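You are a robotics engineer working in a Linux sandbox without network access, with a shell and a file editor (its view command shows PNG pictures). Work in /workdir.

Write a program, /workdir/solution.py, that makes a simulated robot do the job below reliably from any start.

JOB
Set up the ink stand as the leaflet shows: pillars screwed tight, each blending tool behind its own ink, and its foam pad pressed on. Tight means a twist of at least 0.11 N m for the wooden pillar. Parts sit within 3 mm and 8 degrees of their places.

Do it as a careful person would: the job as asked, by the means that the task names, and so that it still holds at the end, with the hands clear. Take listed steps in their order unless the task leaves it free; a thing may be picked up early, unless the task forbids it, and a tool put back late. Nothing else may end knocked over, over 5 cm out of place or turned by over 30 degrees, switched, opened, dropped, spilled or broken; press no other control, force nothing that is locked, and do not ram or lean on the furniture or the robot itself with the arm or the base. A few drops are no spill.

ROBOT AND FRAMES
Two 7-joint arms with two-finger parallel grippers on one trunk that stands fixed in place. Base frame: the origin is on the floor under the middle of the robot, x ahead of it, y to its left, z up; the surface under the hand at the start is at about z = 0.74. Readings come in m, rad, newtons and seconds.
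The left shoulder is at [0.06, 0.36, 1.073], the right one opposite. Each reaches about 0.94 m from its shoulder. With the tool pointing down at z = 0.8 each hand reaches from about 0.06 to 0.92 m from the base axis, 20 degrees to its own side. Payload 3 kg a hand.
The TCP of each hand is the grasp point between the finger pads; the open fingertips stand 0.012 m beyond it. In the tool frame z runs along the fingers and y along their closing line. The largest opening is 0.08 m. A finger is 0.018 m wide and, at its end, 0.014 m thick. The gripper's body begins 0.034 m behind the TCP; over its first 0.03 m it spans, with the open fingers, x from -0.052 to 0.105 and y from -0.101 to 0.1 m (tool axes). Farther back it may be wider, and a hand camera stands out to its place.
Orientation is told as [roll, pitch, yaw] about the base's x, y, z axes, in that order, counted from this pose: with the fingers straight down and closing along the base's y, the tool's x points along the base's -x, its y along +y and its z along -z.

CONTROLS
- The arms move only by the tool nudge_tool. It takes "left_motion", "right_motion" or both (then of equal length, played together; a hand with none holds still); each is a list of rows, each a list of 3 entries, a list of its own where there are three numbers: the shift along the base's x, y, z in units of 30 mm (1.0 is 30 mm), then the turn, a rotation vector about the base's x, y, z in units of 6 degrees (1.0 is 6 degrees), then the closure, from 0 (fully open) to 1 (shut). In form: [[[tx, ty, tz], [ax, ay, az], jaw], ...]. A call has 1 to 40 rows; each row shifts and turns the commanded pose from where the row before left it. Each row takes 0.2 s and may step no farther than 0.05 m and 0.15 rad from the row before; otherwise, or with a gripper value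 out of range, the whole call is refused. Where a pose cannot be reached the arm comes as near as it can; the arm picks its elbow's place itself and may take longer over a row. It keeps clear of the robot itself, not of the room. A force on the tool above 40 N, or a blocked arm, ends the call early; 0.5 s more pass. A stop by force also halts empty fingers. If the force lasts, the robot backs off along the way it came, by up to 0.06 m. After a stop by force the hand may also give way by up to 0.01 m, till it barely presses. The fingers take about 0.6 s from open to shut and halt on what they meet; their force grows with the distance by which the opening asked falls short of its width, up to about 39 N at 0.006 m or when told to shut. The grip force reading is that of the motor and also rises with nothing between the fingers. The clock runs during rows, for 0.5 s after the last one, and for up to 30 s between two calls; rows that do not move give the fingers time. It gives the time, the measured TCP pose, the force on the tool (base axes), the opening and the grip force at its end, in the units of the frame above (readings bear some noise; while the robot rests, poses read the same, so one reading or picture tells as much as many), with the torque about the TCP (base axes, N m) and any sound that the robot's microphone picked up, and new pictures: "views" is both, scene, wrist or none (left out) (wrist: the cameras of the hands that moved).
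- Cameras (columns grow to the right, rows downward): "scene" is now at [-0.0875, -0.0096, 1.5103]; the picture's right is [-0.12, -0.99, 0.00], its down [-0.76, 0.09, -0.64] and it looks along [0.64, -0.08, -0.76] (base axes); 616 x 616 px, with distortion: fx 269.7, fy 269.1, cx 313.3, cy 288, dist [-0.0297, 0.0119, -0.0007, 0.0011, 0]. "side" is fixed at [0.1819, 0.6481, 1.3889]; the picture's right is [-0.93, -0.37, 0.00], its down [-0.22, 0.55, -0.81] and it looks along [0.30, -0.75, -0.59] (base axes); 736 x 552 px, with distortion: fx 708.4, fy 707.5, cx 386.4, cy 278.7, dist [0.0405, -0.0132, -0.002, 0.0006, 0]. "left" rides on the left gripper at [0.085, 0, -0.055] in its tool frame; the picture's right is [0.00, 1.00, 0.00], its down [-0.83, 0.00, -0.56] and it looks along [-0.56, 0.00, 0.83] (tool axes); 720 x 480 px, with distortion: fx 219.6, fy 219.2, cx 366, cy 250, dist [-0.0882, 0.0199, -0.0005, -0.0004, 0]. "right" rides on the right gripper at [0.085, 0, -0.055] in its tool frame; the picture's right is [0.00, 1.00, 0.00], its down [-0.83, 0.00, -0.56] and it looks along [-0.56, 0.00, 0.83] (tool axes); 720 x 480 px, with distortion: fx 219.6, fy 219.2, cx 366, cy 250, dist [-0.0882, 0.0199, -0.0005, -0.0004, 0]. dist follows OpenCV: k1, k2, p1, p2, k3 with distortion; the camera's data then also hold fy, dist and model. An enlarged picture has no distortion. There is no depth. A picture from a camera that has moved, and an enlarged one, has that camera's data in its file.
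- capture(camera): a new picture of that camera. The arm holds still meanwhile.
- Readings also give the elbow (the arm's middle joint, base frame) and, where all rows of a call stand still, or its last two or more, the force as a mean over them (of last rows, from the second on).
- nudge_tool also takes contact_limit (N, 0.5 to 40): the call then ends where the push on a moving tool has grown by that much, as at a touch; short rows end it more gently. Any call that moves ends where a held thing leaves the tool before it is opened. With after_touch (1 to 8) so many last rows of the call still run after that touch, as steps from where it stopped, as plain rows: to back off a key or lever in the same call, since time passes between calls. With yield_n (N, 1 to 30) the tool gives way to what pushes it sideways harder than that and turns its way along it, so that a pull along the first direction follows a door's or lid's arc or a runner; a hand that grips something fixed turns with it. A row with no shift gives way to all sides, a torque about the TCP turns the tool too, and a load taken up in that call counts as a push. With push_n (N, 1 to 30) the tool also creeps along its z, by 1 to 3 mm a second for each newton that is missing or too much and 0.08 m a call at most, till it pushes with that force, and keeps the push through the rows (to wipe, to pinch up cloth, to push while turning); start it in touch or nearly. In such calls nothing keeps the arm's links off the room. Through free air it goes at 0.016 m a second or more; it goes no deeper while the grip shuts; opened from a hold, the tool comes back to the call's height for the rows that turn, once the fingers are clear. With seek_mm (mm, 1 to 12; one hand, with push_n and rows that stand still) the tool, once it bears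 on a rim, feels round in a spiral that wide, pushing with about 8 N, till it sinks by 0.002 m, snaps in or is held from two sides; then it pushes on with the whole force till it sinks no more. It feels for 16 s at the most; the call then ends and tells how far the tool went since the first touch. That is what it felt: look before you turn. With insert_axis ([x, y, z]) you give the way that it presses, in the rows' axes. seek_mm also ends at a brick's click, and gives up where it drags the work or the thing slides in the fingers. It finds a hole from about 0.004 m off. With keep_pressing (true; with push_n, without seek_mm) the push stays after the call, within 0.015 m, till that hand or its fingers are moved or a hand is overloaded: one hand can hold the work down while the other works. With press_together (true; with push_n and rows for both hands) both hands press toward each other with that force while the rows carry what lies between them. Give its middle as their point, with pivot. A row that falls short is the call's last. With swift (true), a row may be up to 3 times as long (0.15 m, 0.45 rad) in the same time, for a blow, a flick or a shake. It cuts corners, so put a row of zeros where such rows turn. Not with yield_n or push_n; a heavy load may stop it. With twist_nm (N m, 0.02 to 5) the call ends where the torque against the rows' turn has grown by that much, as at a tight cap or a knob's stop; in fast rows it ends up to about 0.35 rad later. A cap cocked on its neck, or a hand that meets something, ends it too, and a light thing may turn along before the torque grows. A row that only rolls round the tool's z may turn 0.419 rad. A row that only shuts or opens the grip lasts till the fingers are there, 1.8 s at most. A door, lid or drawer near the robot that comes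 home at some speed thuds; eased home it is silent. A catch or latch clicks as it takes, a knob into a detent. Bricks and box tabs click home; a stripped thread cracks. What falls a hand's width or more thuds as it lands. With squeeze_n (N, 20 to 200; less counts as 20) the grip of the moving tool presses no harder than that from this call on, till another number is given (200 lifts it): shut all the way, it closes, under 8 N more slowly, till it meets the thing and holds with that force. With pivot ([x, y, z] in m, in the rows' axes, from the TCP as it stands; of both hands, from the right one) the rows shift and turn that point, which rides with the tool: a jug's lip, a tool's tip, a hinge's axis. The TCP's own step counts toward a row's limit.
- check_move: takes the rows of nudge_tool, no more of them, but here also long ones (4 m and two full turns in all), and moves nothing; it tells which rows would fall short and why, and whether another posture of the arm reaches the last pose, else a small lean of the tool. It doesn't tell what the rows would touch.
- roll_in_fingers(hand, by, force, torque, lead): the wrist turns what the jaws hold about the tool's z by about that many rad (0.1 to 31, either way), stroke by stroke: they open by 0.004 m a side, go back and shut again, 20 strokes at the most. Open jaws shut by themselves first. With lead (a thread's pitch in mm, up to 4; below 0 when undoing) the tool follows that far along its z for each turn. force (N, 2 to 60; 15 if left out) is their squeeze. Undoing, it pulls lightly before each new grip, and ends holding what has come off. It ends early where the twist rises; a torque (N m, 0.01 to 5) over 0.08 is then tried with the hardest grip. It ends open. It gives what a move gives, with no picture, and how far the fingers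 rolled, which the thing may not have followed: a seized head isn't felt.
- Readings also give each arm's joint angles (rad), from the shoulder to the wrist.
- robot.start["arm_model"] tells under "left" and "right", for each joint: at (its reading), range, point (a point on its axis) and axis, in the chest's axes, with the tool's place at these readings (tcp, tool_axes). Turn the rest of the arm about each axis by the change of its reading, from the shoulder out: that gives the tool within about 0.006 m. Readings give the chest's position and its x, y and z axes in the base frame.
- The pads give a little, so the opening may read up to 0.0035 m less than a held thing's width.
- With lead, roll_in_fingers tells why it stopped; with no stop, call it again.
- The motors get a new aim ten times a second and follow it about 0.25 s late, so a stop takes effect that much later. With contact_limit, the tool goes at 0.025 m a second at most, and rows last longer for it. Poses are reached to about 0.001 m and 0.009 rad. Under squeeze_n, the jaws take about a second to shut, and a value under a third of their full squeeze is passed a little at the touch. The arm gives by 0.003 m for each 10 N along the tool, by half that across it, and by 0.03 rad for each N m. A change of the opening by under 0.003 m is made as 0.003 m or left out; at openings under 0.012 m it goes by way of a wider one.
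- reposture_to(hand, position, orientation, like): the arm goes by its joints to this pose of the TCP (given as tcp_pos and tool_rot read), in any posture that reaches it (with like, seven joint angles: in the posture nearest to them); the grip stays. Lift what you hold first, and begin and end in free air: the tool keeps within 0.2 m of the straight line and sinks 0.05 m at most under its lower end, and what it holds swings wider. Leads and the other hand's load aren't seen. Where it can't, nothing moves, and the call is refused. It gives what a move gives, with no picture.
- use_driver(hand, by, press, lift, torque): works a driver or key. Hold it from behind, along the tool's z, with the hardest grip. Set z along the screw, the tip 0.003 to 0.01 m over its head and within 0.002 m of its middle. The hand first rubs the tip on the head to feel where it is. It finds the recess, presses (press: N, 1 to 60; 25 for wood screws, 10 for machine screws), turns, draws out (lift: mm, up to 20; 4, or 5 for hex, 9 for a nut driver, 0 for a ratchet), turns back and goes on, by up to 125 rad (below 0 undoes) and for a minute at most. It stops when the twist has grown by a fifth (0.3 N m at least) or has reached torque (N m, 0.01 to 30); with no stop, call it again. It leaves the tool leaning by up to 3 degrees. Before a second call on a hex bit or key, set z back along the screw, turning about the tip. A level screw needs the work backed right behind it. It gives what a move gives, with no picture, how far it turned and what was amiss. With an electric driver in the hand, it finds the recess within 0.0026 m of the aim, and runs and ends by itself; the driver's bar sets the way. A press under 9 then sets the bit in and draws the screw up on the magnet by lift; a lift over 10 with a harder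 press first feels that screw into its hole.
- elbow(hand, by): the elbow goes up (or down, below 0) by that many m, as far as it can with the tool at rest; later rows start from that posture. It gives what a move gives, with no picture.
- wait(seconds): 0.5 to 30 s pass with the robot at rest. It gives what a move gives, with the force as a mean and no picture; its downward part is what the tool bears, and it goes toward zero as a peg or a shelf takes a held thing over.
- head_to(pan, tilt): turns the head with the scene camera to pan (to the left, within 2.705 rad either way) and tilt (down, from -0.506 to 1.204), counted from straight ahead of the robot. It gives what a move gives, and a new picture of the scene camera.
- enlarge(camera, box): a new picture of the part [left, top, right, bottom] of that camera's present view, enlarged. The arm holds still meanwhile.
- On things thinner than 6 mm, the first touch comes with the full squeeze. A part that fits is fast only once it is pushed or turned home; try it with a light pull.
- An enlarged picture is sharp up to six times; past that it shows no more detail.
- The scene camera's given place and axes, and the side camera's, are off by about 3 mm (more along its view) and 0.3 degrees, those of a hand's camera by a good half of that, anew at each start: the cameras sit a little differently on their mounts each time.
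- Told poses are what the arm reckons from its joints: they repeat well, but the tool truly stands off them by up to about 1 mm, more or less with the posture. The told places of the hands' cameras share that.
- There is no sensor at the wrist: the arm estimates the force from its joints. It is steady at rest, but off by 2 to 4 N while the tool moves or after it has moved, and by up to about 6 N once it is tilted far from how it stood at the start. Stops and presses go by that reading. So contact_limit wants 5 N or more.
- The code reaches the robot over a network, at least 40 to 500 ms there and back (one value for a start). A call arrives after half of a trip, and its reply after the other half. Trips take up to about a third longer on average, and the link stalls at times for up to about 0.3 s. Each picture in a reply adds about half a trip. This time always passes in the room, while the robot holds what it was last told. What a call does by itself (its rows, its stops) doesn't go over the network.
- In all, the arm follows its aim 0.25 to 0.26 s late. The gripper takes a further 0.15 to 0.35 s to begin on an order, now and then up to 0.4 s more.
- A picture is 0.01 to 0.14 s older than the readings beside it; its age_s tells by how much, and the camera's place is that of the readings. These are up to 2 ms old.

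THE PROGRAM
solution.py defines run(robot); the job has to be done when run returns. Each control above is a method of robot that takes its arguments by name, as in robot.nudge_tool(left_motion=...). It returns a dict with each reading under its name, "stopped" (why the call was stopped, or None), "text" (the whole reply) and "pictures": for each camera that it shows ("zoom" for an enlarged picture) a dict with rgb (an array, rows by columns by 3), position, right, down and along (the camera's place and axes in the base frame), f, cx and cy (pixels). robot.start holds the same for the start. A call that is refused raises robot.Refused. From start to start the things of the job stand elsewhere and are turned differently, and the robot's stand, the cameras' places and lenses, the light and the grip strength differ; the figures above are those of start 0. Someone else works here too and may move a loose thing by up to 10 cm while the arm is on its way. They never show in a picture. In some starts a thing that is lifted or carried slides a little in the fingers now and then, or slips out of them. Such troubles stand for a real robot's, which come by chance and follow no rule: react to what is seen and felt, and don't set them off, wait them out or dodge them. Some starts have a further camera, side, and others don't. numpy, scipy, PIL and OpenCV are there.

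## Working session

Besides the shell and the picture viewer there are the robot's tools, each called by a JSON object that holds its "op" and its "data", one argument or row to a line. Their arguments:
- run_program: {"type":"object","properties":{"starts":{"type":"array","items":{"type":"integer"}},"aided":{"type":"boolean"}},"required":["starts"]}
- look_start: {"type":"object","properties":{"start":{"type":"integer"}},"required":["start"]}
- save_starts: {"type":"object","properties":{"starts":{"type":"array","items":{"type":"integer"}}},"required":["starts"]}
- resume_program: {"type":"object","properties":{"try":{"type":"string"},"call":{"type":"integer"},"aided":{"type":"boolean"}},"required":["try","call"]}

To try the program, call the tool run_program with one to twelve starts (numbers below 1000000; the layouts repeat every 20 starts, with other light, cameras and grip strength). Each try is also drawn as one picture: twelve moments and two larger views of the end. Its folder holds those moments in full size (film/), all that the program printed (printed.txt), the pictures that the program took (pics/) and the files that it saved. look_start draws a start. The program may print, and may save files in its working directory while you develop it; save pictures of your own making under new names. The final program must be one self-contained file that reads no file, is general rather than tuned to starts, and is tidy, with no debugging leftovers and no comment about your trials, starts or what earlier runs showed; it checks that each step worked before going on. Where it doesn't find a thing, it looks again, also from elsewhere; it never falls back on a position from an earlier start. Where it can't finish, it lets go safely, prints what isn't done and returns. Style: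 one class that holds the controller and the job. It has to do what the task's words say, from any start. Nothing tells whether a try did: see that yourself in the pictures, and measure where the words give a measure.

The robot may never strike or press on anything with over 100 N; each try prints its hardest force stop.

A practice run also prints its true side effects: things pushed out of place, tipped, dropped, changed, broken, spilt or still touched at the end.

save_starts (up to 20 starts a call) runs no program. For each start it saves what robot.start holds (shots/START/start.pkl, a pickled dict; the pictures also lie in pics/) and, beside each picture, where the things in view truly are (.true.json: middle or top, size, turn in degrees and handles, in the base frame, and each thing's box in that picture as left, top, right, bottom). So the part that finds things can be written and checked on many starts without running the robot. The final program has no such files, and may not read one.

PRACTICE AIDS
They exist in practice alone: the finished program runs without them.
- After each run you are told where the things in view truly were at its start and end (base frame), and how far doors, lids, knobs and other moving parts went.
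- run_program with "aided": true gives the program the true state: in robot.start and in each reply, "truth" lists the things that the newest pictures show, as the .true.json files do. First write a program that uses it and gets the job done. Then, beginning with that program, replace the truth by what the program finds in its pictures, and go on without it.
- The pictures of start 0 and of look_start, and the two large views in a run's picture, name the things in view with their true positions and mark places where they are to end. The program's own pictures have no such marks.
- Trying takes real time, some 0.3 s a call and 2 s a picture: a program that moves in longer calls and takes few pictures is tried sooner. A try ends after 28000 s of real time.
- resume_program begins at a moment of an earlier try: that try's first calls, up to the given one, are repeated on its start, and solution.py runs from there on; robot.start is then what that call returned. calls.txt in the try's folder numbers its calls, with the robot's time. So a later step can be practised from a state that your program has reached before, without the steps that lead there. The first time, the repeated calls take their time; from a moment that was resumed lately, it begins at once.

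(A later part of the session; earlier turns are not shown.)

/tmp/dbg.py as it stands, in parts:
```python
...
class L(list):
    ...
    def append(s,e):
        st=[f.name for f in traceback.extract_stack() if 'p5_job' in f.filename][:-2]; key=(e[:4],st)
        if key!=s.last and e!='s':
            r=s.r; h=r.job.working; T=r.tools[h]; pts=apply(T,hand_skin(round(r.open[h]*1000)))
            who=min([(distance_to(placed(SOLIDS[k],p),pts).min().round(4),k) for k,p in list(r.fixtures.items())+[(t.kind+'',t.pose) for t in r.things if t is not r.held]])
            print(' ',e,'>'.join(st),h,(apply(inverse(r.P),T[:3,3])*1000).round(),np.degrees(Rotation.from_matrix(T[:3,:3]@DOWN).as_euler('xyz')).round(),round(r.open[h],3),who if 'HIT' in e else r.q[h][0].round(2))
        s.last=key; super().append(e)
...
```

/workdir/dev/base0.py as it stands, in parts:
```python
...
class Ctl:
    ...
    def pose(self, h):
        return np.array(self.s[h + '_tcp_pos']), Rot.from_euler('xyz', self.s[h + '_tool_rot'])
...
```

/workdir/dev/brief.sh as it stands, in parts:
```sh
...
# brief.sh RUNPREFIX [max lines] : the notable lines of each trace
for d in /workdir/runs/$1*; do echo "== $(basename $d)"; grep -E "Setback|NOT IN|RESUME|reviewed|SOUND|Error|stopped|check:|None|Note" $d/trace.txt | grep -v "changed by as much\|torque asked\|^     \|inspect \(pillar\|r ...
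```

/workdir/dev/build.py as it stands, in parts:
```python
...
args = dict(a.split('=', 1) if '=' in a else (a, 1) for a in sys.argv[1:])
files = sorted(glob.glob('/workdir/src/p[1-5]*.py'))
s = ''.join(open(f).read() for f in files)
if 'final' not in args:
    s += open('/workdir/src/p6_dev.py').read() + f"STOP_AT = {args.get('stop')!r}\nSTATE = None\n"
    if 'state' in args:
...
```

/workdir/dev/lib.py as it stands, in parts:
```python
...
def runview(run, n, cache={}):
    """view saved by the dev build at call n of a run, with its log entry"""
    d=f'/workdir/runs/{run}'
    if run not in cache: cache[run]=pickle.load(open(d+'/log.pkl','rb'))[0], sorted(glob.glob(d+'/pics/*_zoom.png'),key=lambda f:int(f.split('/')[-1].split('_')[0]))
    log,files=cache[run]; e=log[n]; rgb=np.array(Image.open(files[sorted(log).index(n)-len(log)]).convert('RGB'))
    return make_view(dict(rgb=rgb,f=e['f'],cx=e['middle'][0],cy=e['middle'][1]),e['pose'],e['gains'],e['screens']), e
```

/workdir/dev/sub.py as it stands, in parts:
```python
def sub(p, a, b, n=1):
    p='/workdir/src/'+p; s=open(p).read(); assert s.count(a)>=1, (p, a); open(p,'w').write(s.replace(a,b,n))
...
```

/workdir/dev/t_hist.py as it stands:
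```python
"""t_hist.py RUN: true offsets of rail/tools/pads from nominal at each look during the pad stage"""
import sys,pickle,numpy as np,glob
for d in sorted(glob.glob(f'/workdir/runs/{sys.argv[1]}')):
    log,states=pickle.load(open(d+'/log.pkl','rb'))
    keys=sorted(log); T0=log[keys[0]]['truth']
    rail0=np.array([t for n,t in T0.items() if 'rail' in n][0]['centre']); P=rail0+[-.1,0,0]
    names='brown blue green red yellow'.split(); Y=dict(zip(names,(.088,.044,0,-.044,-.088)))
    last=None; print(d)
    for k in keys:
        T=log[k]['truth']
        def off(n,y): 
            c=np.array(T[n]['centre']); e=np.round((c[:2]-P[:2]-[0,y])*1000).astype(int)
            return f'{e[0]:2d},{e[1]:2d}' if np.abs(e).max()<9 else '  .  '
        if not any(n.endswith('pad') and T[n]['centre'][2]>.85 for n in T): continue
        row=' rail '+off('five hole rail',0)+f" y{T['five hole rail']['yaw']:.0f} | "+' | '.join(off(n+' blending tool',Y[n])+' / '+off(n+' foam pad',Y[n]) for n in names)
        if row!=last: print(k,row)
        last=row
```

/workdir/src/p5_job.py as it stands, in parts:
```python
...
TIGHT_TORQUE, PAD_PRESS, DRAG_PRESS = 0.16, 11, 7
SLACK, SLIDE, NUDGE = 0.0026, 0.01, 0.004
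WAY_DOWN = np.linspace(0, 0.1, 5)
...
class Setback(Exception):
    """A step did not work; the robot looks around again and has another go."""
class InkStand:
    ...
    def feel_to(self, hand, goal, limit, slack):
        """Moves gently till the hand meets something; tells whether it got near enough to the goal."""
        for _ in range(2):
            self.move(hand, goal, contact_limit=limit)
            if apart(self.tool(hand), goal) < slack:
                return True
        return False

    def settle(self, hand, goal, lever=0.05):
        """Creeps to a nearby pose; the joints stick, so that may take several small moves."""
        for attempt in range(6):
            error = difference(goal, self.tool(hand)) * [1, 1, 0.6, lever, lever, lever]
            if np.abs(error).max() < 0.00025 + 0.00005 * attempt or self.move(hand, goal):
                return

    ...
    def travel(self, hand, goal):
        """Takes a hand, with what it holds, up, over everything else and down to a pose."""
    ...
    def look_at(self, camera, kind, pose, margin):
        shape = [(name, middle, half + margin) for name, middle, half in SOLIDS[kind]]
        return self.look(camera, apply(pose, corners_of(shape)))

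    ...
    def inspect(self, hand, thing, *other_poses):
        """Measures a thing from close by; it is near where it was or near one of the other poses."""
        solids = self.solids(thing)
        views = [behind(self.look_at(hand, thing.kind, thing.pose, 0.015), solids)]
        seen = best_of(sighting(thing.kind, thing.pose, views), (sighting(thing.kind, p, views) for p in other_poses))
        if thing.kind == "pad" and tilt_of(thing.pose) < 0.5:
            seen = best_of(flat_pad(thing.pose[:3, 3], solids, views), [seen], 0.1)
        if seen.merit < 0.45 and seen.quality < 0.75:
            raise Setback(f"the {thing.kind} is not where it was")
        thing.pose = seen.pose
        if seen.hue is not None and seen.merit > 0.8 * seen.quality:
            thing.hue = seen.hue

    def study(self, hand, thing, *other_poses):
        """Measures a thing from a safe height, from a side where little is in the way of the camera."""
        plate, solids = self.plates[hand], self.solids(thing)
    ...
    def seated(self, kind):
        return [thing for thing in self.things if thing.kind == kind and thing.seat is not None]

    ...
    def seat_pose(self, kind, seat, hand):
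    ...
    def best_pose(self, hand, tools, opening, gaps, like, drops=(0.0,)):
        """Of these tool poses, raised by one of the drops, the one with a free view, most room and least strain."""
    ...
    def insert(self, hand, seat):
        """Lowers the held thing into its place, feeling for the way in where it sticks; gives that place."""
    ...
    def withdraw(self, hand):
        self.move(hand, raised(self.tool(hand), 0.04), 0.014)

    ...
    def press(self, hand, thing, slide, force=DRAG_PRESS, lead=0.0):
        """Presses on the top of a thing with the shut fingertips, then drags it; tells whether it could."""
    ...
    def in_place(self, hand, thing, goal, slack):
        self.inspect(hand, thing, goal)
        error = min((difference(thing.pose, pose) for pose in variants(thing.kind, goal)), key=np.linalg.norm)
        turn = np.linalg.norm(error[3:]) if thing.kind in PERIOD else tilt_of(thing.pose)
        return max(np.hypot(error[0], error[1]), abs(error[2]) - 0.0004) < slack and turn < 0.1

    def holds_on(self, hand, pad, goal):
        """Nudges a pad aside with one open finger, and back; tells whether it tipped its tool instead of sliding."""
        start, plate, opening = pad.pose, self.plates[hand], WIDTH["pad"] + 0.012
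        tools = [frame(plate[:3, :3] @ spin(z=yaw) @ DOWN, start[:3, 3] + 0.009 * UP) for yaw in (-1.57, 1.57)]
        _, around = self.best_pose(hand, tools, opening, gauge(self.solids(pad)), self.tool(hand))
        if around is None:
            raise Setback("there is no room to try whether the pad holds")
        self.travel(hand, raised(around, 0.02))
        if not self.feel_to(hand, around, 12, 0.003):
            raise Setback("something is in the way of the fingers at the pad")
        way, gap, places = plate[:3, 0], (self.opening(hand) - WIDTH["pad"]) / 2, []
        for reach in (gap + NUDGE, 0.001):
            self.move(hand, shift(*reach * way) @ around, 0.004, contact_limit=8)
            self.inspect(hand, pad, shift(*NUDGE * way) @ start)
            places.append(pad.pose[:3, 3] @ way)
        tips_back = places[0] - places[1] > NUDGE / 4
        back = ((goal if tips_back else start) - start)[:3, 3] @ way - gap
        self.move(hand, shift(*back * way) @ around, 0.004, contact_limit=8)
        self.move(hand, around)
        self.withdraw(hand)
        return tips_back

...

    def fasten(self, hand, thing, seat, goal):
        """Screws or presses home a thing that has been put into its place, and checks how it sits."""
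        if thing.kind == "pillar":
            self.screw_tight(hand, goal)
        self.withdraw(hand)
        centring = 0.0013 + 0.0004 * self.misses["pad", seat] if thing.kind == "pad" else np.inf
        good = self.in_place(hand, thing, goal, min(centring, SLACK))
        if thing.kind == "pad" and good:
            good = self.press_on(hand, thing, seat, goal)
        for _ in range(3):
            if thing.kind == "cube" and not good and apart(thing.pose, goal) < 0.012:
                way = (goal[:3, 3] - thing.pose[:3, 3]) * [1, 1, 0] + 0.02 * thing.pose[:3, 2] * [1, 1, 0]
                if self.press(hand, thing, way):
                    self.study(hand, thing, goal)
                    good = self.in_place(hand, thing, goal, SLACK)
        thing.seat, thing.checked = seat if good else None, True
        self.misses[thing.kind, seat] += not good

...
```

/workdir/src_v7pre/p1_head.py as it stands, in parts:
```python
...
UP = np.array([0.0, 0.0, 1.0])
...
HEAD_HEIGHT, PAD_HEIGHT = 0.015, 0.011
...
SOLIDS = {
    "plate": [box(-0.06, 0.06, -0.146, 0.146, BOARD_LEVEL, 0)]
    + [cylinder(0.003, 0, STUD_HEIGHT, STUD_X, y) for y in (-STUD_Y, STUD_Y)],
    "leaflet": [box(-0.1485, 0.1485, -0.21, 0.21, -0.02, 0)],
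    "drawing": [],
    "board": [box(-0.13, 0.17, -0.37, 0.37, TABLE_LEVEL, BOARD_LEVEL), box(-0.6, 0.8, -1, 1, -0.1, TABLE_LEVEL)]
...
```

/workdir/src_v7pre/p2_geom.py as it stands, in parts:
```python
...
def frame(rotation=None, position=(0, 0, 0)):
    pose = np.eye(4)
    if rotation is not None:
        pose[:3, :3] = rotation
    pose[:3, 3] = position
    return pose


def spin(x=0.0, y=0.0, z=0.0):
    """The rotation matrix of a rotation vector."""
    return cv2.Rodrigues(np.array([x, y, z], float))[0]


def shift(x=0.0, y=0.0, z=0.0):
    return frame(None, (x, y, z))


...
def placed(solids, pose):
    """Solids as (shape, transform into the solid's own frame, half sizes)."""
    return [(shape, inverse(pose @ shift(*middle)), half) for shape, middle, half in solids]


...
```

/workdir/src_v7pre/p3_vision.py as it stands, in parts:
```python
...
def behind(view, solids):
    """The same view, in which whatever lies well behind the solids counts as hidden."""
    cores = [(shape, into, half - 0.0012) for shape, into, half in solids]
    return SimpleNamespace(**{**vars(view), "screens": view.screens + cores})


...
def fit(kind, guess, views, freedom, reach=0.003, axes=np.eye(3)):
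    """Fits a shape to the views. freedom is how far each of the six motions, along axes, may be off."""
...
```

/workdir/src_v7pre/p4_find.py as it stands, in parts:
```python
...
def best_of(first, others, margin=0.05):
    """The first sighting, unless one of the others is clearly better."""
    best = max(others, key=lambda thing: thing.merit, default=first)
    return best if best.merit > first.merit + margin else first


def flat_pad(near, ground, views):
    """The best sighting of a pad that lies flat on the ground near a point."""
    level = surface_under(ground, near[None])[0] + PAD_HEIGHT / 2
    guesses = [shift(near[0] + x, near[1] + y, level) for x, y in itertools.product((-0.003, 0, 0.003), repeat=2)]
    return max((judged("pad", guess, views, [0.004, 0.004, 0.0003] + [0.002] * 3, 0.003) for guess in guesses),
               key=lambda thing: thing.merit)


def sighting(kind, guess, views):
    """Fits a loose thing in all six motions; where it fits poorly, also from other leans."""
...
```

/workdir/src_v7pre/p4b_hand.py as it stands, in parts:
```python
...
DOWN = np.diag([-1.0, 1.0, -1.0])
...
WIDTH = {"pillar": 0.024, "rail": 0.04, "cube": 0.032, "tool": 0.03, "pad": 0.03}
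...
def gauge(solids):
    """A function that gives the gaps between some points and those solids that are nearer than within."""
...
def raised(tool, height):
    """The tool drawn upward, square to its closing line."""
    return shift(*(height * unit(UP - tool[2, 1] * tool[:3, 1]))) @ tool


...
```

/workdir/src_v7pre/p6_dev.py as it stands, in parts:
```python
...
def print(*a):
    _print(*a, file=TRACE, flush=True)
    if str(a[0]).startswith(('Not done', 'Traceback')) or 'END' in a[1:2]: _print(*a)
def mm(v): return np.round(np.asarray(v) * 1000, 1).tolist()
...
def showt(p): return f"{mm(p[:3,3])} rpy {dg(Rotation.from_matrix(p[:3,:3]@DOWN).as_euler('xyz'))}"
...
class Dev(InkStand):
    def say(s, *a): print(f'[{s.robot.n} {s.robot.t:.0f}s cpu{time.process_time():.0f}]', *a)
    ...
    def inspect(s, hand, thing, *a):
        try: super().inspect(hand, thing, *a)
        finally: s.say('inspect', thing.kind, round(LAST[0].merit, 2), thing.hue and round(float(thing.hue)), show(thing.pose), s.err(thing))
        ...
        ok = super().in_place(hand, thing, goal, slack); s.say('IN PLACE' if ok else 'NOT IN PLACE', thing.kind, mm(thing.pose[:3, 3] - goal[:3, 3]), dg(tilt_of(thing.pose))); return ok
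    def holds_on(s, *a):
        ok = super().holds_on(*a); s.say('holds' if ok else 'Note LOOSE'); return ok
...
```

View /tmp/m.png

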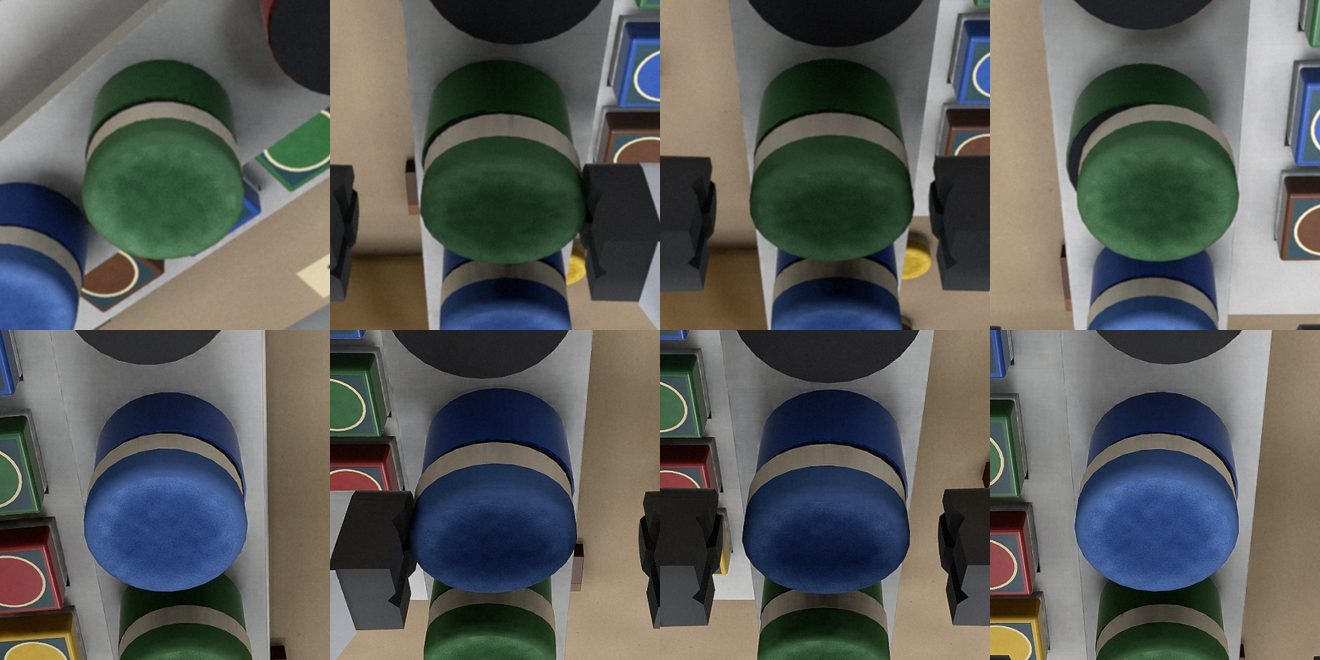

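```bash
cd /workdir && cat > dev/t_over.py <<'EOF'
"""t_over.py RUN: pad-vs-head offset measured in each close view vs truth"""
import sys,re; sys.path.insert(0,'/workdir/dev')
from lib import *
run=sys.argv[1]
calls=[(int(m[1]),m[2]) for l in open(f'/workdir/runs/{run}/trace.txt') if (m:=re.match(r'\[(\d+) .*inspect pad .* 86\d\.\d\] .*\| (\w+) err',l))]
last=None
for k,name in calls:
    try: v,e=runview(run,k)
    except Exception as x: continue
    T=e['truth']; tp,tt=(np.array(T[name+x]['centre']) for x in (' foam pad',' blending tool'))
    things=[SimpleNamespace(**t) for t in e['things']]
    pad=min((t for t in things if t.kind=='pad'),key=lambda t:np.linalg.norm(t.pose[:3,3]-tp))
    tool=min((t for t in things if t.kind=='tool'),key=lambda t:np.linalg.norm(t.pose[:2,3]-tp[:2]))
    sol=lambda *wo:[s for kk,p in list(e['fixtures'].items())+[(t.kind,t.pose) for t in things if not any(t is w for w in wo)] for s in placed(SOLIDS[kk],p)]
    views=[behind(v,sol(pad))]
    seen=best_of(flat_pad(pad.pose[:3,3],sol(pad),views),[sighting('pad',pad.pose,views)],.1); pad.pose=seen.pose
    under=shift(z=-(PAD_HEIGHT+HEAD_HEIGHT)/2)@pad.pose; vv=[behind(v,sol(tool))]
    fits=[fit('tool',shift(x)@under,vv,[.002,.002,.0005]+[.01]*3) for x in (0,-.002,.002)]
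    head,q=max(fits,key=lambda r:r[1]); o=(pad.pose-head)[:2,3]*1000
    if name!=last: print(); print(name,end=': ')
    last=name
    print(f"[{k} z{(e['tool'][2,3]-.863)*1000:.0f} t{T[name+' foam pad']['tilt']} q{q:.2f} {o[0]:.1f},{o[1]:.1f} true {(tp-tt)[0]*1000:.0f},{(tp-tt)[1]*1000:.0f}]",end=' ')
print()
EOF
for r in 052_start79 052_start65; do OMP_NUM_THREADS=1 timeout 250 python dev/t_over.py $r > /tmp/o_$r.txt 2>&1 & done; wait; cat /tmp/o_052_start79.txt /tmp/o_052_start65.txt
```

```text
blue: [418 z49 t0 q0.95 0.2,0.2 true 1,0] [426 z55 t0 q0.96 0.1,0.1 true 0,1] [432 z9 t2 q0.87 1.0,0.1 true 2,0] [434 z8 t0 q0.95 0.2,0.0 true 0,0] [438 z48 t0 q0.94 0.1,0.2 true 0,0] 
green: [456 z54 t0 q0.90 -0.7,0.1 true -1,0] [466 z53 t0 q0.93 -0.4,0.1 true -1,0] [472 z10 t3 q0.94 -0.0,0.1 true 1,0] [474 z8 t0 q0.94 -0.2,-0.1 true 0,0] [478 z49 t0 q0.92 -2.8,-0.0 true -3,0] 
red: [497 z50 t0 q0.94 -0.1,0.2 true 0,0] [505 z53 t0 q0.94 -0.1,0.2 true 0,0] [509 z10 t2 q0.87 0.6,0.0 true 1,0] [511 z9 t0 q0.94 -0.1,0.0 true 0,0] [515 z49 t0 q0.94 -0.1,0.2 true 0,0] 
brown: [533 z51 t0 q0.86 -0.7,-0.3 true -1,0] [543 z52 t0 q0.88 -0.5,-0.4 true -1,0] [549 z10 t3 q0.88 0.1,0.1 true 1,0] [551 z8 t0 q0.83 -0.8,-0.1 true -1,0] [555 z49 t0 q0.83 -0.9,-0.2 true -1,-1] 
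yellow: [575 z51 t0 q0.89 0.1,0.2 true 0,0] [583 z55 t0 q0.90 0.1,0.2 true 0,1] [589 z9 t2 q0.88 0.8,0.3 true 2,1] [591 z8 t0 q0.95 0.1,0.1 true 0,0] [595 z49 t0 q0.94 0.1,0.3 true 0,1] 
blue: [613 z40 t0 q0.91 0.2,0.1 true 1,0] 
green: [627 z40 t0 q0.95 -2.9,0.3 true -3,0] 
red: [644 z41 t0 q0.93 -0.1,0.1 true 0,0] 
brown: [658 z41 t0 q0.91 -0.9,-0.1 true 0,0] 
yellow: [672 z41 t0 q0.90 0.0,0.0 true 0,0] 

green: [395 z53 t0 q0.91 0.4,1.4 true 0,1] [403 z52 t0 q0.92 0.3,1.4 true 1,1] [409 z10 t3 q0.86 1.3,1.2 true 3,1] [411 z10 t0 q0.87 0.5,1.3 true 0,1] [415 z49 t0 q0.88 0.5,1.3 true 1,1] 
blue: [434 z50 t0 q0.72 0.1,-0.1 true 0,2] [436 z45 t0 q0.75 0.0,-0.1 true 0,2] [451 z50 t0 q0.90 -0.6,-0.1 true -1,0] [459 z53 t0 q0.90 -0.7,-0.2 true -1,0] [463 z10 t4 q0.91 0.2,-0.2 true 2,0] [465 z8 t0 q0.89 -0.7,-0.1 true -1,0] [469 z49 t0 q0.90 -0.6,-0.1 true -1,0] 
brown: [486 z53 t0 q0.88 0.4,0.5 true 1,1] [494 z52 t0 q0.89 0.2,0.6 true 0,1] [500 z9 t2 q0.87 1.1,0.6 true 2,1] [502 z9 t0 q0.84 0.4,0.5 true 0,1] [506 z49 t0 q0.83 0.5,0.5 true 0,0] 
red: [525 z49 t0 q0.89 1.1,1.1 true 1,1] [527 z44 t0 q0.86 1.1,1.1 true 1,1] [538 z50 t0 q0.88 1.0,1.0 true 1,1] [546 z53 t0 q0.87 0.9,1.0 true 1,1] [550 z10 t3 q0.84 1.7,0.5 true 3,1] [552 z10 t0 q0.83 1.0,0.1 true 1,1] [556 z49 t0 q0.87 0.9,1.0 true 1,1] 
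yellow: [574 z49 t0 q0.85 0.2,1.0 true 0,1] [582 z52 t0 q0.87 0.1,1.0 true 0,1] [588 z9 t4 q0.88 1.0,0.2 true 3,1] [590 z8 t0 q0.91 0.1,0.1 true 0,1] [594 z49 t0 q0.79 0.1,-0.1 true 0,1] 
green: [614 z41 t0 q0.90 0.5,1.4 true 0,1] 
blue: [629 z41 t0 q0.85 -0.9,0.0 true -1,0] 
brown: [641 z40 t0 q0.87 0.3,0.6 true 0,1] 
red: [654 z41 t0 q0.89 0.9,1.0 true 1,1] 
yellow: [666 z40 t0 q0.85 0.2,1.0 true 0,1] 
```

```bash
cd /workdir && python - <<'EOF'
s=open('dev/t_over.py').read()
s=s.replace("fits=[fit('tool',shift(x)@under,vv,[.002,.002,.0005]+[.01]*3) for x in (0,-.002,.002)]","fits=[fit('tool',shift(x,y)@under,vv,[.002,.002,.0003]+[.005]*3,.0015) for x,y in itertools.product((0,-.002,.002),repeat=2)]")
s=s.replace("    try: v,e=runview(run,k)","    try: v,e=runview(run,k); assert e['truth'][name+' foam pad']['tilt']==0")
s=s.replace(""" t{T[name+' foam pad']['tilt']} q{q:.2f}""",""" q{q:.2f}""").replace(" true {","|{")
open('dev/t_over.py','w').write(s)
EOF
for p in "79 65" "74 75"; do for r in $p; do OMP_NUM_THREADS=1 timeout 270 python dev/t_over.py 052_start$r > /tmp/o_$r.txt 2>&1 & done; wait; done; cat /tmp/o_79.txt /tmp/o_65.txt /tmp/o_74.txt /tmp/o_75.txt; grep -n "WIDTH\|PINCHES" src/p4b_hand.py | head; grep -n "def still_rows" -A4 src/p4b_hand.py
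```

```text
blue: [418 z49 q0.95 0.1,0.2|1,0] [426 z55 q0.96 0.2,0.1|0,1] [434 z8 q0.95 0.2,0.0|0,0] [438 z48 q0.94 0.2,0.2|0,0] 
green: [456 z54 q0.91 -0.6,0.2|-1,0] [466 z53 q0.92 -0.6,0.1|-1,0] [474 z8 q0.93 -0.2,-0.1|0,0] [478 z49 q0.92 -2.8,0.0|-3,0] 
red: [497 z50 q0.94 -0.1,0.2|0,0] [505 z53 q0.93 -0.1,0.1|0,0] [511 z9 q0.92 -0.1,0.0|0,0] [515 z49 q0.93 -0.1,0.1|0,0] 
brown: [533 z51 q0.86 -0.6,-0.4|-1,0] [543 z52 q0.88 -0.6,-0.4|-1,0] [551 z8 q0.83 -0.8,0.2|-1,0] [555 z49 q0.84 -0.9,-0.3|-1,-1] 
yellow: [575 z51 q0.89 0.2,0.2|0,0] [583 z55 q0.90 0.2,0.2|0,1] [591 z8 q0.95 0.1,0.2|0,0] [595 z49 q0.93 0.1,0.3|0,1] 
blue: [613 z40 q0.90 0.3,0.1|1,0] 
green: [627 z40 q0.95 -2.9,0.3|-3,0] 
red: [644 z41 q0.93 -0.1,0.1|0,0] 
brown: [658 z41 q0.92 -0.8,-0.2|0,0] 
yellow: [672 z41 q0.89 -0.0,0.0|0,0] 

green: [395 z53 q0.91 0.4,1.4|0,1] [403 z52 q0.92 0.3,1.4|1,1] [411 z10 q0.87 0.5,1.4|0,1] [415 z49 q0.88 0.6,1.3|1,1] 
blue: [434 z50 q0.90 0.1,1.8|0,2] [436 z45 q0.89 0.1,1.7|0,2] [451 z50 q0.90 -0.6,-0.2|-1,0] [459 z53 q0.91 -0.7,-0.3|-1,0] [465 z8 q0.89 -0.7,-0.1|-1,0] [469 z49 q0.90 -0.6,-0.2|-1,0] 
brown: [486 z53 q0.87 0.4,0.6|1,1] [494 z52 q0.89 0.2,0.6|0,1] [502 z9 q0.83 0.4,0.3|0,1] [506 z49 q0.83 0.5,0.5|0,0] 
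red: [525 z49 q0.89 1.1,1.2|1,1] [527 z44 q0.87 1.1,1.2|1,1] [538 z50 q0.88 1.0,1.0|1,1] [546 z53 q0.88 1.0,1.1|1,1] [552 z10 q0.83 1.0,0.1|1,1] [556 z49 q0.88 1.0,1.0|1,1] 
yellow: [574 z49 q0.85 0.2,1.1|0,1] [582 z52 q0.88 0.1,1.1|0,1] [590 z8 q0.91 0.1,0.1|0,1] [594 z49 q0.78 0.1,-0.1|0,1] 
green: [614 z41 q0.90 0.4,1.4|0,1] 
blue: [629 z41 q0.85 -0.9,-0.0|-1,0] 
brown: [641 z40 q0.86 0.4,0.6|0,1] 
red: [654 z41 q0.89 0.9,1.1|1,1] 
yellow: [666 z40 q0.85 0.2,1.0|0,1] 

green: [381 z50 q0.94 0.0,0.0|0,0] [389 z54 q0.93 0.1,-0.0|0,0] [397 z8 q0.92 -0.0,-0.1|0,0] [401 z48 q0.93 -0.0,-0.1|0,0] 
blue: [418 z48 q0.94 -0.2,-0.5|-1,-1] [426 z53 q0.94 -0.2,-0.6|0,0] [432 z8 q0.93 -0.2,-0.3|-1,-1] [436 z49 q0.94 -0.2,-0.6|0,-1] 
brown: [455 z49 q0.78 -0.1,-0.2|-1,0] [463 z54 q0.79 -0.1,-0.2|0,1] [471 z8 q0.84 -0.5,0.4|-1,0] [475 z48 q0.84 -0.5,0.3|-1,0] 
red: [492 z50 q0.77 -0.0,-0.2|0,1] [500 z54 q0.80 -0.0,-0.2|0,1] [506 z7 q0.91 0.0,-0.1|0,1] [510 z48 q0.80 0.0,-0.2|0,1] 
yellow: [529 z48 q0.89 -0.5,-0.5|0,0] [537 z52 q0.89 -0.6,-0.5|0,-1] [545 z8 q0.90 -0.6,-0.8|-1,0] [549 z47 q0.92 -0.5,-0.6|0,-1] 
green: [569 z40 q0.92 -0.1,0.1|0,0] 
blue: [582 z40 q0.89 -0.3,-0.5|0,-1] 
brown: [598 z40 q0.79 -0.0,-0.2|0,0] 
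red: [613 z39 q0.82 -0.0,0.7|0,0] 
yellow: [625 z39 q0.91 -0.5,-0.6|-1,0] 

green: [512 z49 q0.88 0.3,0.5|0,0] [520 z54 q0.88 0.3,0.5|0,0] [528 z8 q0.83 0.3,0.0|0,0] [532 z49 q0.80 0.4,0.5|0,0] 
blue: [560 z49 q0.93 -0.2,0.8|0,1] [568 z53 q0.95 -0.2,0.7|0,1] [576 z8 q0.92 -0.1,0.3|0,1] [580 z48 q0.94 -0.2,0.9|0,1] 
brown: [607 z50 q0.89 0.1,-0.1|0,0] [615 z54 q0.91 -0.1,0.0|0,1] [623 z9 q0.90 0.0,-0.1|0,1] [627 z48 q0.90 -0.0,-0.1|0,0] 
red: [652 z49 q0.96 1.3,1.0|2,1] [654 z43 q0.97 1.2,1.0|2,1] [667 z49 q0.97 1.3,0.9|2,1] [675 z53 q0.97 1.4,0.9|2,1] [683 z9 q0.91 1.5,0.9|1,1] [687 z48 q0.91 1.5,1.0|2,1] [695 z52 q0.90 1.5,0.9|2,1] [701 z9 q0.89 1.5,0.7|1,1] [705 z49 q0.91 1.4,1.0|2,1] [713 z51 q0.91 1.5,1.0|1,1] [719 z8 q0.89 1.5,0.8|2,1] [723 z48 q0.91 1.5,0.9|2,1] 
yellow: [741 z50 q0.92 -0.8,-0.2|-1,0] [751 z52 q0.93 -0.7,-0.1|-1,0] [759 z9 q0.90 -0.8,-0.2|-1,0] [763 z48 q0.89 -0.8,-0.1|-1,0] 
green: [783 z40 q0.87 0.3,0.5|1,0] 
blue: [797 z40 q0.83 -0.2,1.1|0,1] 
brown: [809 z40 q0.92 0.1,-0.0|0,0] 
red: [826 z40 q0.90 1.4,1.1|2,1] 
yellow: [839 z40 q0.85 -0.9,0.1|-1,0] 
9:WIDTH = {"pillar": 0.024, "rail": 0.04, "cube": 0.032, "tool": 0.03, "pad": 0.03}
10:PINCHES = {"pillar": (0.019, 0.027), "rail": (0.035, 0.043), "cube": (0.027, 0.039), "tool": (0.009, 0.033),
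108:def still_rows(count, jaw):
109-    return [[[0.0, 0.0, 0.0], [0.0, 0.0, 0.0], jaw]] * count
110-
111-
112-# ---------------------------------------------------------------- the arm
```

```bash
cd /workdir && cat > /tmp/e2.py <<'EOF'
from sub import *
f='p5_job.py'
sub(f,'SLACK, SLIDE, NUDGE = 0.0026, 0.01, 0.004','SLACK, SLIDE, NUDGE, PLAY = 0.0026, 0.01, 0.0015, 0.0006')
sub(f,'''        """Measures a thing from close by; it is near where it was or near one of the other poses."""
        solids = self.solids(thing)
        views = [behind(self.look_at(hand, thing.kind, thing.pose, 0.015), solids)]
''','''        """Measures a thing that is near where it was, or near one of the other poses; gives the close view taken."""
        solids, view = self.solids(thing), self.look_at(hand, thing.kind, thing.pose, 0.015)
        views = [behind(view, solids)]
''')
sub(f,'''            thing.hue = seen.hue

    def study''','''            thing.hue = seen.hue
        return view

    def study''')
s=open('/workdir/src/'+f).read()
a=s.index('    def holds_on('); b=s.index('    def fasten(')
s=s[:a]+'''    def overhang(self, hand, pad, seat):
        """Measures a pad and the head of the tool under it; gives the level shift from the head to the pad."""
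        tool = next(tool for tool in self.seated("tool") if tool.seat == seat)
        view = self.inspect(hand, pad, self.seat_pose("pad", seat, hand))
        views, under = [behind(view, self.solids(tool))], shift(z=-(PAD_HEIGHT + HEAD_HEIGHT) / 2) @ pad.pose
        fits = [fit("tool", shift(x, y) @ under, views, [0.002, 0.002, 0.0003] + [0.005] * 3, 0.0015)
                for x, y in itertools.product((0, -0.002, 0.002), repeat=2)]
        head, _ = max(fits, key=lambda result: result[1])
        return (pad.pose - head)[:3, 3] * [1, 1, 0]

    def holds_on(self, hand, pad, seat, goal):
        """Eases a pad aside and back to the goal between loose fingers; tells whether its tool went along."""
        plate, opening = self.plates[hand], WIDTH["pad"] + 0.012
        tools = [frame(plate[:3, :3] @ spin(z=yaw) @ DOWN, goal[:3, 3] + 0.01 * UP) for yaw in (-1.57, 1.57)]
        _, around = self.best_pose(hand, tools, opening, gauge(self.solids(pad)), self.tool(hand))
        if around is None:
            raise Setback("there is no room to try whether the pad holds")
        self.travel(hand, raised(around, 0.02))
        if not self.feel_to(hand, around, 12, 0.003):
            raise Setback("something is in the way of the fingers at the pad")
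        offsets = [self.overhang(hand, pad, seat)]
        to_goal = (goal - pad.pose)[:3, 3] @ plate[:3, 0]
        way = np.copysign(1, to_goal) * plate[:3, 0]
        for reach in (NUDGE + PLAY - abs(to_goal), -PLAY):
            self.settle(hand, shift(*reach * way) @ around, 0.02)
            self.set_opening(hand, WIDTH["pad"] + 2 * PLAY)
            self.set_opening(hand, opening)
            offsets.append(self.overhang(hand, pad, seat))
        self.withdraw(hand)
        return np.ptp(offsets @ way) < 0.4 * NUDGE

    def press_on(self, hand, pad, seat):
        """Presses a pad onto its tool and sets the two in the middle of their play; tells whether they sit well."""
        offset, force = self.overhang(hand, pad, seat), PAD_PRESS
        if np.linalg.norm(offset) > 0.0015 + 0.0004 * self.misses["pad", seat]:
            return False
        goal = shift(*offset / 2) @ self.seat_pose("pad", seat, hand)
        for slack in (0.0015, 0.002, SLACK, SLACK):
            if not self.press(hand, pad, (goal - pad.pose)[:3, 3] * [1, 1, 0], force):
                break
            holds = self.holds_on(hand, pad, seat, goal)
            if self.in_place(hand, pad, goal, slack) and holds:
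                return True
            force += 5 * (not holds)
        return False

'''+s[b:]
open('/workdir/src/'+f,'w').write(s)
sub(f,'''        centring = 0.0013 + 0.0004 * self.misses["pad", seat] if thing.kind == "pad" else np.inf
        good = self.in_place(hand, thing, goal, min(centring, SLACK))
        if thing.kind == "pad" and good:
            good = self.press_on(hand, thing, seat, goal)
''','''        good = self.in_place(hand, thing, goal, SLACK) and (thing.kind != "pad" or self.press_on(hand, thing, seat))
''')
f='p6_dev.py'
sub(f,"        try: super().inspect(hand, thing, *a)","        try: return super().inspect(hand, thing, *a)")
sub(f,"    def holds_on(s, *a):","""    def overhang(s, hand, pad, seat):
        o = super().overhang(hand, pad, seat); T = s.robot.truth; n = s.order[seat]
        s.say('overhang', mm(o[:2]), 'pad', mm((pad.pose - s.seat_pose('pad', seat, hand))[:2, 3]), *(['true', mm((np.array(T[n + ' foam pad']['centre']) - T[n + ' blending tool']['centre'])[:2])] if T else [])); return o
    def set_opening(s, hand, opening, **k):
        super().set_opening(hand, opening, **k)
        if abs(opening - .0312) < 1e-4: s.say('loose grip', s.opening(hand), s.readings[hand + '_finger_force'], showt(s.tool(hand)))
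    def holds_on(s, *a):""")
EOF
PYTHONPATH=dev python /tmp/e2.py && cat > dev/x_att7.py <<'EOF'
_press_on = Dev.press_on
def press_on(s, hand, pad, seat):
    s.jaws[hand] = 1 - .042 / .08
    s.say('END before the press:', s.holds_on(hand, pad, seat, pad.pose))
    return _press_on(s, hand, pad, seat)
Dev.press_on = press_on
_advance = Dev.advance
def advance(s, kind):
    if len(s.seated('pad')) == 4: raise KeyError('stop')
    _advance(s, kind)
Dev.advance = advance
EOF
sed -i 's/np.ptp(offsets @ way)/np.ptp(np.dot(offsets, way))/' src/p5_job.py && python dev/build.py state=047_start52:888 extra=dev/x_att7.py
```

```text
['/workdir/src/p1_head.py', '/workdir/src/p2_geom.py', '/workdir/src/p3_vision.py', '/workdir/src/p4_find.py', '/workdir/src/p4b_hand.py', '/workdir/src/p5_job.py'] 1932 lines
```

{"op": "resume_program", "data": {
  "try": "047_start52",
  "call": 888,
  "aided": true
}}

```text
start 52: the program ran to its end; ended at 2115 s after 283 calls; force stops 0; side effects: none; picture: runs/053_start52/film.png
truly, at the start (base frame, m): five hole rail middle [0.655, -0.08, 0.764], turned -90.0 degrees; brown ink cube middle [0.399, -0.116, 0.76], turned 155.0 degrees; brown blending tool middle [0.59, 0.175, 0.793], turned -90.0 degrees; brown foam pad middle [0.492, 0.188, 0.755], turned -15.0 degrees; blue ink cube middle [0.632, -0.335, 0.76], turned 137.0 degrees; blue blending tool middle [0.65, 0.15, 0.793], turned -90.0 degrees; blue foam pad middle [0.435, 0.22, 0.755], turned -90.0 degrees; green ink cube middle [0.713, -0.325, 0.755], turned 72.0 degrees; green blending tool middle [0.65, 0.2, 0.793], turned -90.0 degrees; green foam pad middle [0.505, 0.25, 0.755], turned -90.0 degrees; red ink cube middle [0.548, -0.392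, 0.76], turned 75.0 degrees; red blending tool middle [0.59, 0.225, 0.793], turned -90.0 degrees; red foam pad middle [0.435, 0.16, 0.755], turned -90.0 degrees; yellow ink cube middle [0.386, -0.306, 0.756], turned 0.0 degrees; yellow blending tool middle [0.65, 0.25, 0.793], turned -90.0 degrees; yellow foam pad middle [0.505, 0.13, 0.755], turned -90.0 degrees
truly, at the end (base frame, m): five hole rail middle [0.555, -0.081, 0.838], turned -90.0 degrees; brown ink cube middle [0.493, 0.008, 0.771], turned 0.0 degrees; brown blending tool middle [0.555, 0.007, 0.824], turned -90.0 degrees; brown foam pad middle [0.554, 0.007, 0.863], turned -45.0 degrees; blue ink cube middle [0.492, -0.036, 0.771], turned 90.0 degrees; blue blending tool middle [0.556, -0.038, 0.824], turned -89.0 degrees; blue foam pad middle [0.555, -0.036, 0.863], turned -89.0 degrees; green ink cube middle [0.492, -0.08, 0.771], turned 90.0 degrees; green blending tool middle [0.555, -0.081, 0.824], turned -90.0 degrees; green foam pad middle [0.565, 0.089, 0.76], turned -100.0 degrees; red ink cube middle [0.493, -0.125, 0.771], turned -90.0 degrees; red blending tool middle [0.556, -0.125, 0.824], turned -90.0 degrees; red foam pad middle [0.555, -0.126, 0.863], turned -90.0 degrees; yellow ink cube middle [0.493, -0.168, 0.771], turned -179.0 degrees; yellow blending tool middle [0.555, -0.168, 0.824], turned -90.0 degrees; yellow foam pad middle [0.554, -0.168, 0.863], turned -135.0 degrees
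[1170 2114s cpu47] END ['pad']
[1171 2114s cpu47] END true errors {'rail': [1.1], 'cube': [0.1, 1.0, 1.0, 1.1, 0.1], 'tool': [1.1, 2.3, 1.1, 1.5, 0.2], 'pad': [1.4, 0.2, 298.0, 2.1, 1.0]}
```

```bash
cd /workdir && grep -E "overhang|loose grip|holds|LOOSE|END|PLACE|Setback|pushed|stopped" runs/053_start52/trace.txt | sed 's/ cpu[0-9]*//' | cut -c1-140; python dev/t_hist.py 053_start52
```

```text
[935 1797s] IN PLACE pad [-0.1, 0.2, 0.2] 0.0
[940 1804s] overhang [-0.1, -0.2] pad [-0.1, -1.2] true [0.0, 0.0]
[945 1810s] loose grip 0.0312 0.1 [557.0, -169.0, 873.0] rpy [0.2, 0.4, -90.0]
[947 1812s] overhang [1.6, -0.1] pad [1.9, -0.8] true [1.0, 0.0]
[952 1818s] loose grip 0.0312 0.1 [553.6, -168.7, 873.0] rpy [-0.1, 0.2, -90.3]
[954 1820s] overhang [-0.4, -0.1] pad [-0.3, -1.0] true [-1.0, 0.0]
[955 1822s] Note LOOSE
[955 1822s] END before the press: False
[956 1822s] overhang [-0.2, -0.1] pad [-0.0, -0.9] true [-1.0, 0.0]
  [960] pushed [0.5552, -0.1691, 0.8802] [-1.6, 1.7, 11.8] [-1.17, 2.1, 10.25]
  [961] pushed [0.5546, -0.1683, 0.8802] [1.3, -0.3, 6.0] [1.13, -0.51, 6.75]
[966 1838s] overhang [-0.3, -0.0] pad [-0.2, -0.3] true [0.0, 0.0]
[973 1846s] loose grip 0.031 0.1 [556.0, -168.1, 873.2] rpy [0.0, 0.2, -90.3]
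[975 1848s] overhang [-0.4, -0.1] pad [0.9, -0.3] true [-1.0, 0.0]
[978 1852s] loose grip 0.031 0.1 [553.7, -167.9, 872.9] rpy [-0.3, 0.2, -89.8]
[980 1853s] overhang [-0.3, -0.0] pad [-0.6, -0.2] true [0.0, 0.0]
[981 1855s] holds
[982 1855s] IN PLACE pad [-0.6, -0.3, 0.2] 0.0
[999 1885s] IN PLACE pad [-0.2, 0.2, 0.3] 0.0
[1002 1889s] overhang [0.0, -0.2] pad [0.4, -1.2] true [0.0, 0.0]
[1004 1892s] loose grip 0.0311 0.1 [556.9, -125.2, 873.8] rpy [0.3, 0.0, -89.8]
[1006 1893s] overhang [1.9, -0.4] pad [2.2, -1.1] true [2.0, 0.0]
[1009 1898s] loose grip 0.0311 0.1 [554.3, -125.0, 873.8] rpy [-0.2, 0.0, -90.3]
[1011 1899s] overhang [-0.8, -0.5] pad [-0.3, -1.0] true [-1.0, 0.0]
[1012 1902s] Note LOOSE
[1012 1902s] END before the press: False
[1013 1902s] overhang [-0.8, -0.3] pad [-0.3, -1.4] true [-1.0, 0.0]
  [1017] pushed [0.5549, -0.125, 0.8803] [-0.2, 2.3, 10.0] [-1.29, 2.55, 9.62]
  [1018] pushed [0.5545, -0.1246, 0.8803] [1.5, -0.6, 6.2] [1.17, -0.45, 6.94]
[1023 1918s] overhang [-0.9, -0.5] pad [-0.3, -1.1] true [-1.0, -1.0]
[1028 1924s] loose grip 0.0316 0.0 [552.0, -124.5, 873.0] rpy [0.2, -0.3, -90.3]
[1030 1926s] overhang [-0.9, -0.5] pad [-1.6, -1.8] true [-1.0, -1.0]
[1037 1934s] loose grip 0.0316 0.0 [554.9, -124.1, 873.1] rpy [0.1, 0.2, -90.2]
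[1039 1935s] overhang [-0.9, -0.5] pad [-0.4, -1.7] true [-1.0, -1.0]
[1040 1937s] holds
[1041 1937s] IN PLACE pad [0.2, -1.5, 0.4] 0.0
[1060 1970s] IN PLACE pad [-0.4, 0.4, 0.3] 0.0
[1065 1977s] overhang [-0.4, 0.3] pad [0.3, 0.2] true [-1.0, 1.0]
[1072 1986s] loose grip 0.0312 0.2 [553.0, 7.9, 873.7] rpy [-0.3, 0.0, -90.1]
[1074 1987s] overhang [-0.4, 0.3] pad [-1.3, -0.1] true [0.0, 1.0]
[1078 1993s] loose grip 0.0312 0.1 [555.6, 8.0, 873.2] rpy [0.2, 0.0, -90.1]
[1080 1994s] overhang [-0.4, 0.3] pad [0.2, 0.1] true [-1.0, 1.0]
[1081 1996s] holds
[1081 1996s] END before the press: True
[1082 1996s] overhang [-0.4, 0.3] pad [0.2, -0.1] true [-1.0, 1.0]
  [1086] pushed [0.5561, 0.0078, 0.8803] [-1.9, 1.8, 12.0] [-2.55, 1.79, 10.44]
  [1087] pushed [0.5554, 0.0081, 0.8801] [1.1, -0.8, 7.2] [1.23, -0.7, 7.24]
[1092 2012s] overhang [-0.4, 0.3] pad [0.0, -0.3] true [-1.0, 0.0]
[1094 2015s] loose grip 0.0316 0.1 [553.2, 8.2, 873.2] rpy [0.4, 0.0, -90.2]
[1096 2017s] overhang [-0.5, 0.4] pad [-1.0, -0.2] true [0.0, 0.0]
[1102 2024s] loose grip 0.0316 0.1 [555.1, 8.7, 874.0] rpy [-0.1, 0.0, -90.2]
[1104 2025s] overhang [-0.4, 0.3] pad [-0.9, -0.2] true [-1.0, 0.0]
[1105 2028s] holds
[1106 2028s] IN PLACE pad [-0.6, -0.4, 0.4] 0.0
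[1129 2062s] IN PLACE pad [0.1, 0.8, 0.3] 0.0
[1132 2066s] overhang [-0.2, 0.1] pad [0.2, -0.0] true [0.0, 2.0]
[1135 2071s] loose grip 0.0311 0.5 [557.3, -35.9, 873.8] rpy [-0.3, -0.1, -90.2]
[1137 2072s] overhang [-0.1, -0.1] pad [1.2, -0.2] true [0.0, 1.0]
[1140 2077s] loose grip 0.0312 0.0 [554.4, -36.1, 873.9] rpy [-0.2, 0.4, -90.2]
[1142 2078s] overhang [-0.2, 0.1] pad [-0.1, -0.5] true [0.0, 1.0]
[1143 2080s] holds
[1143 2080s] END before the press: True
[1144 2080s] overhang [-0.2, 1.5] pad [-0.3, -0.3] true [0.0, 1.0]
  [1148] pushed [0.5555, -0.0367, 0.8801] [-2.6, 1.9, 12.0] [-2.11, 1.56, 10.44]
  [1149] pushed [0.555, -0.0359, 0.8804] [0.8, -2.0, 6.9] [0.89, -2.8, 6.79]
[1154 2096s] overhang [-0.0, -0.1] pad [-0.3, 0.0] true [0.0, 2.0]
[1159 2102s] loose grip 0.0316 1.2 [557.0, -35.3, 873.2] rpy [-0.1, 0.2, -90.0]
[1161 2104s] overhang [-0.2, 0.1] pad [1.1, 0.1] true [0.0, 2.0]
[1166 2110s] loose grip 0.0316 0.1 [554.4, -35.2, 873.3] rpy [-0.1, -0.3, -90.5]
[1168 2111s] overhang [-0.2, 0.1] pad [0.3, 0.1] true [-1.0, 2.0]
[1169 2114s] holds
[1170 2114s] IN PLACE pad [0.4, -0.9, 0.4] 0.0
[1170 2114s] END ['pad']
[1171 2114s] END true errors {'rail': [1.1], 'cube': [0.1, 1.0, 1.0, 1.1, 0.1], 'tool': [1.1, 2.3, 1.1, 1.5, 0.2], 'pad': [1.4, 0.2, 298.0, 
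/workdir/runs/053_start52
929  rail   .   y-90 |   .   /   .   |   .   /   .   |   .   /   .   |   .   /   .   |   .   /   .  
```

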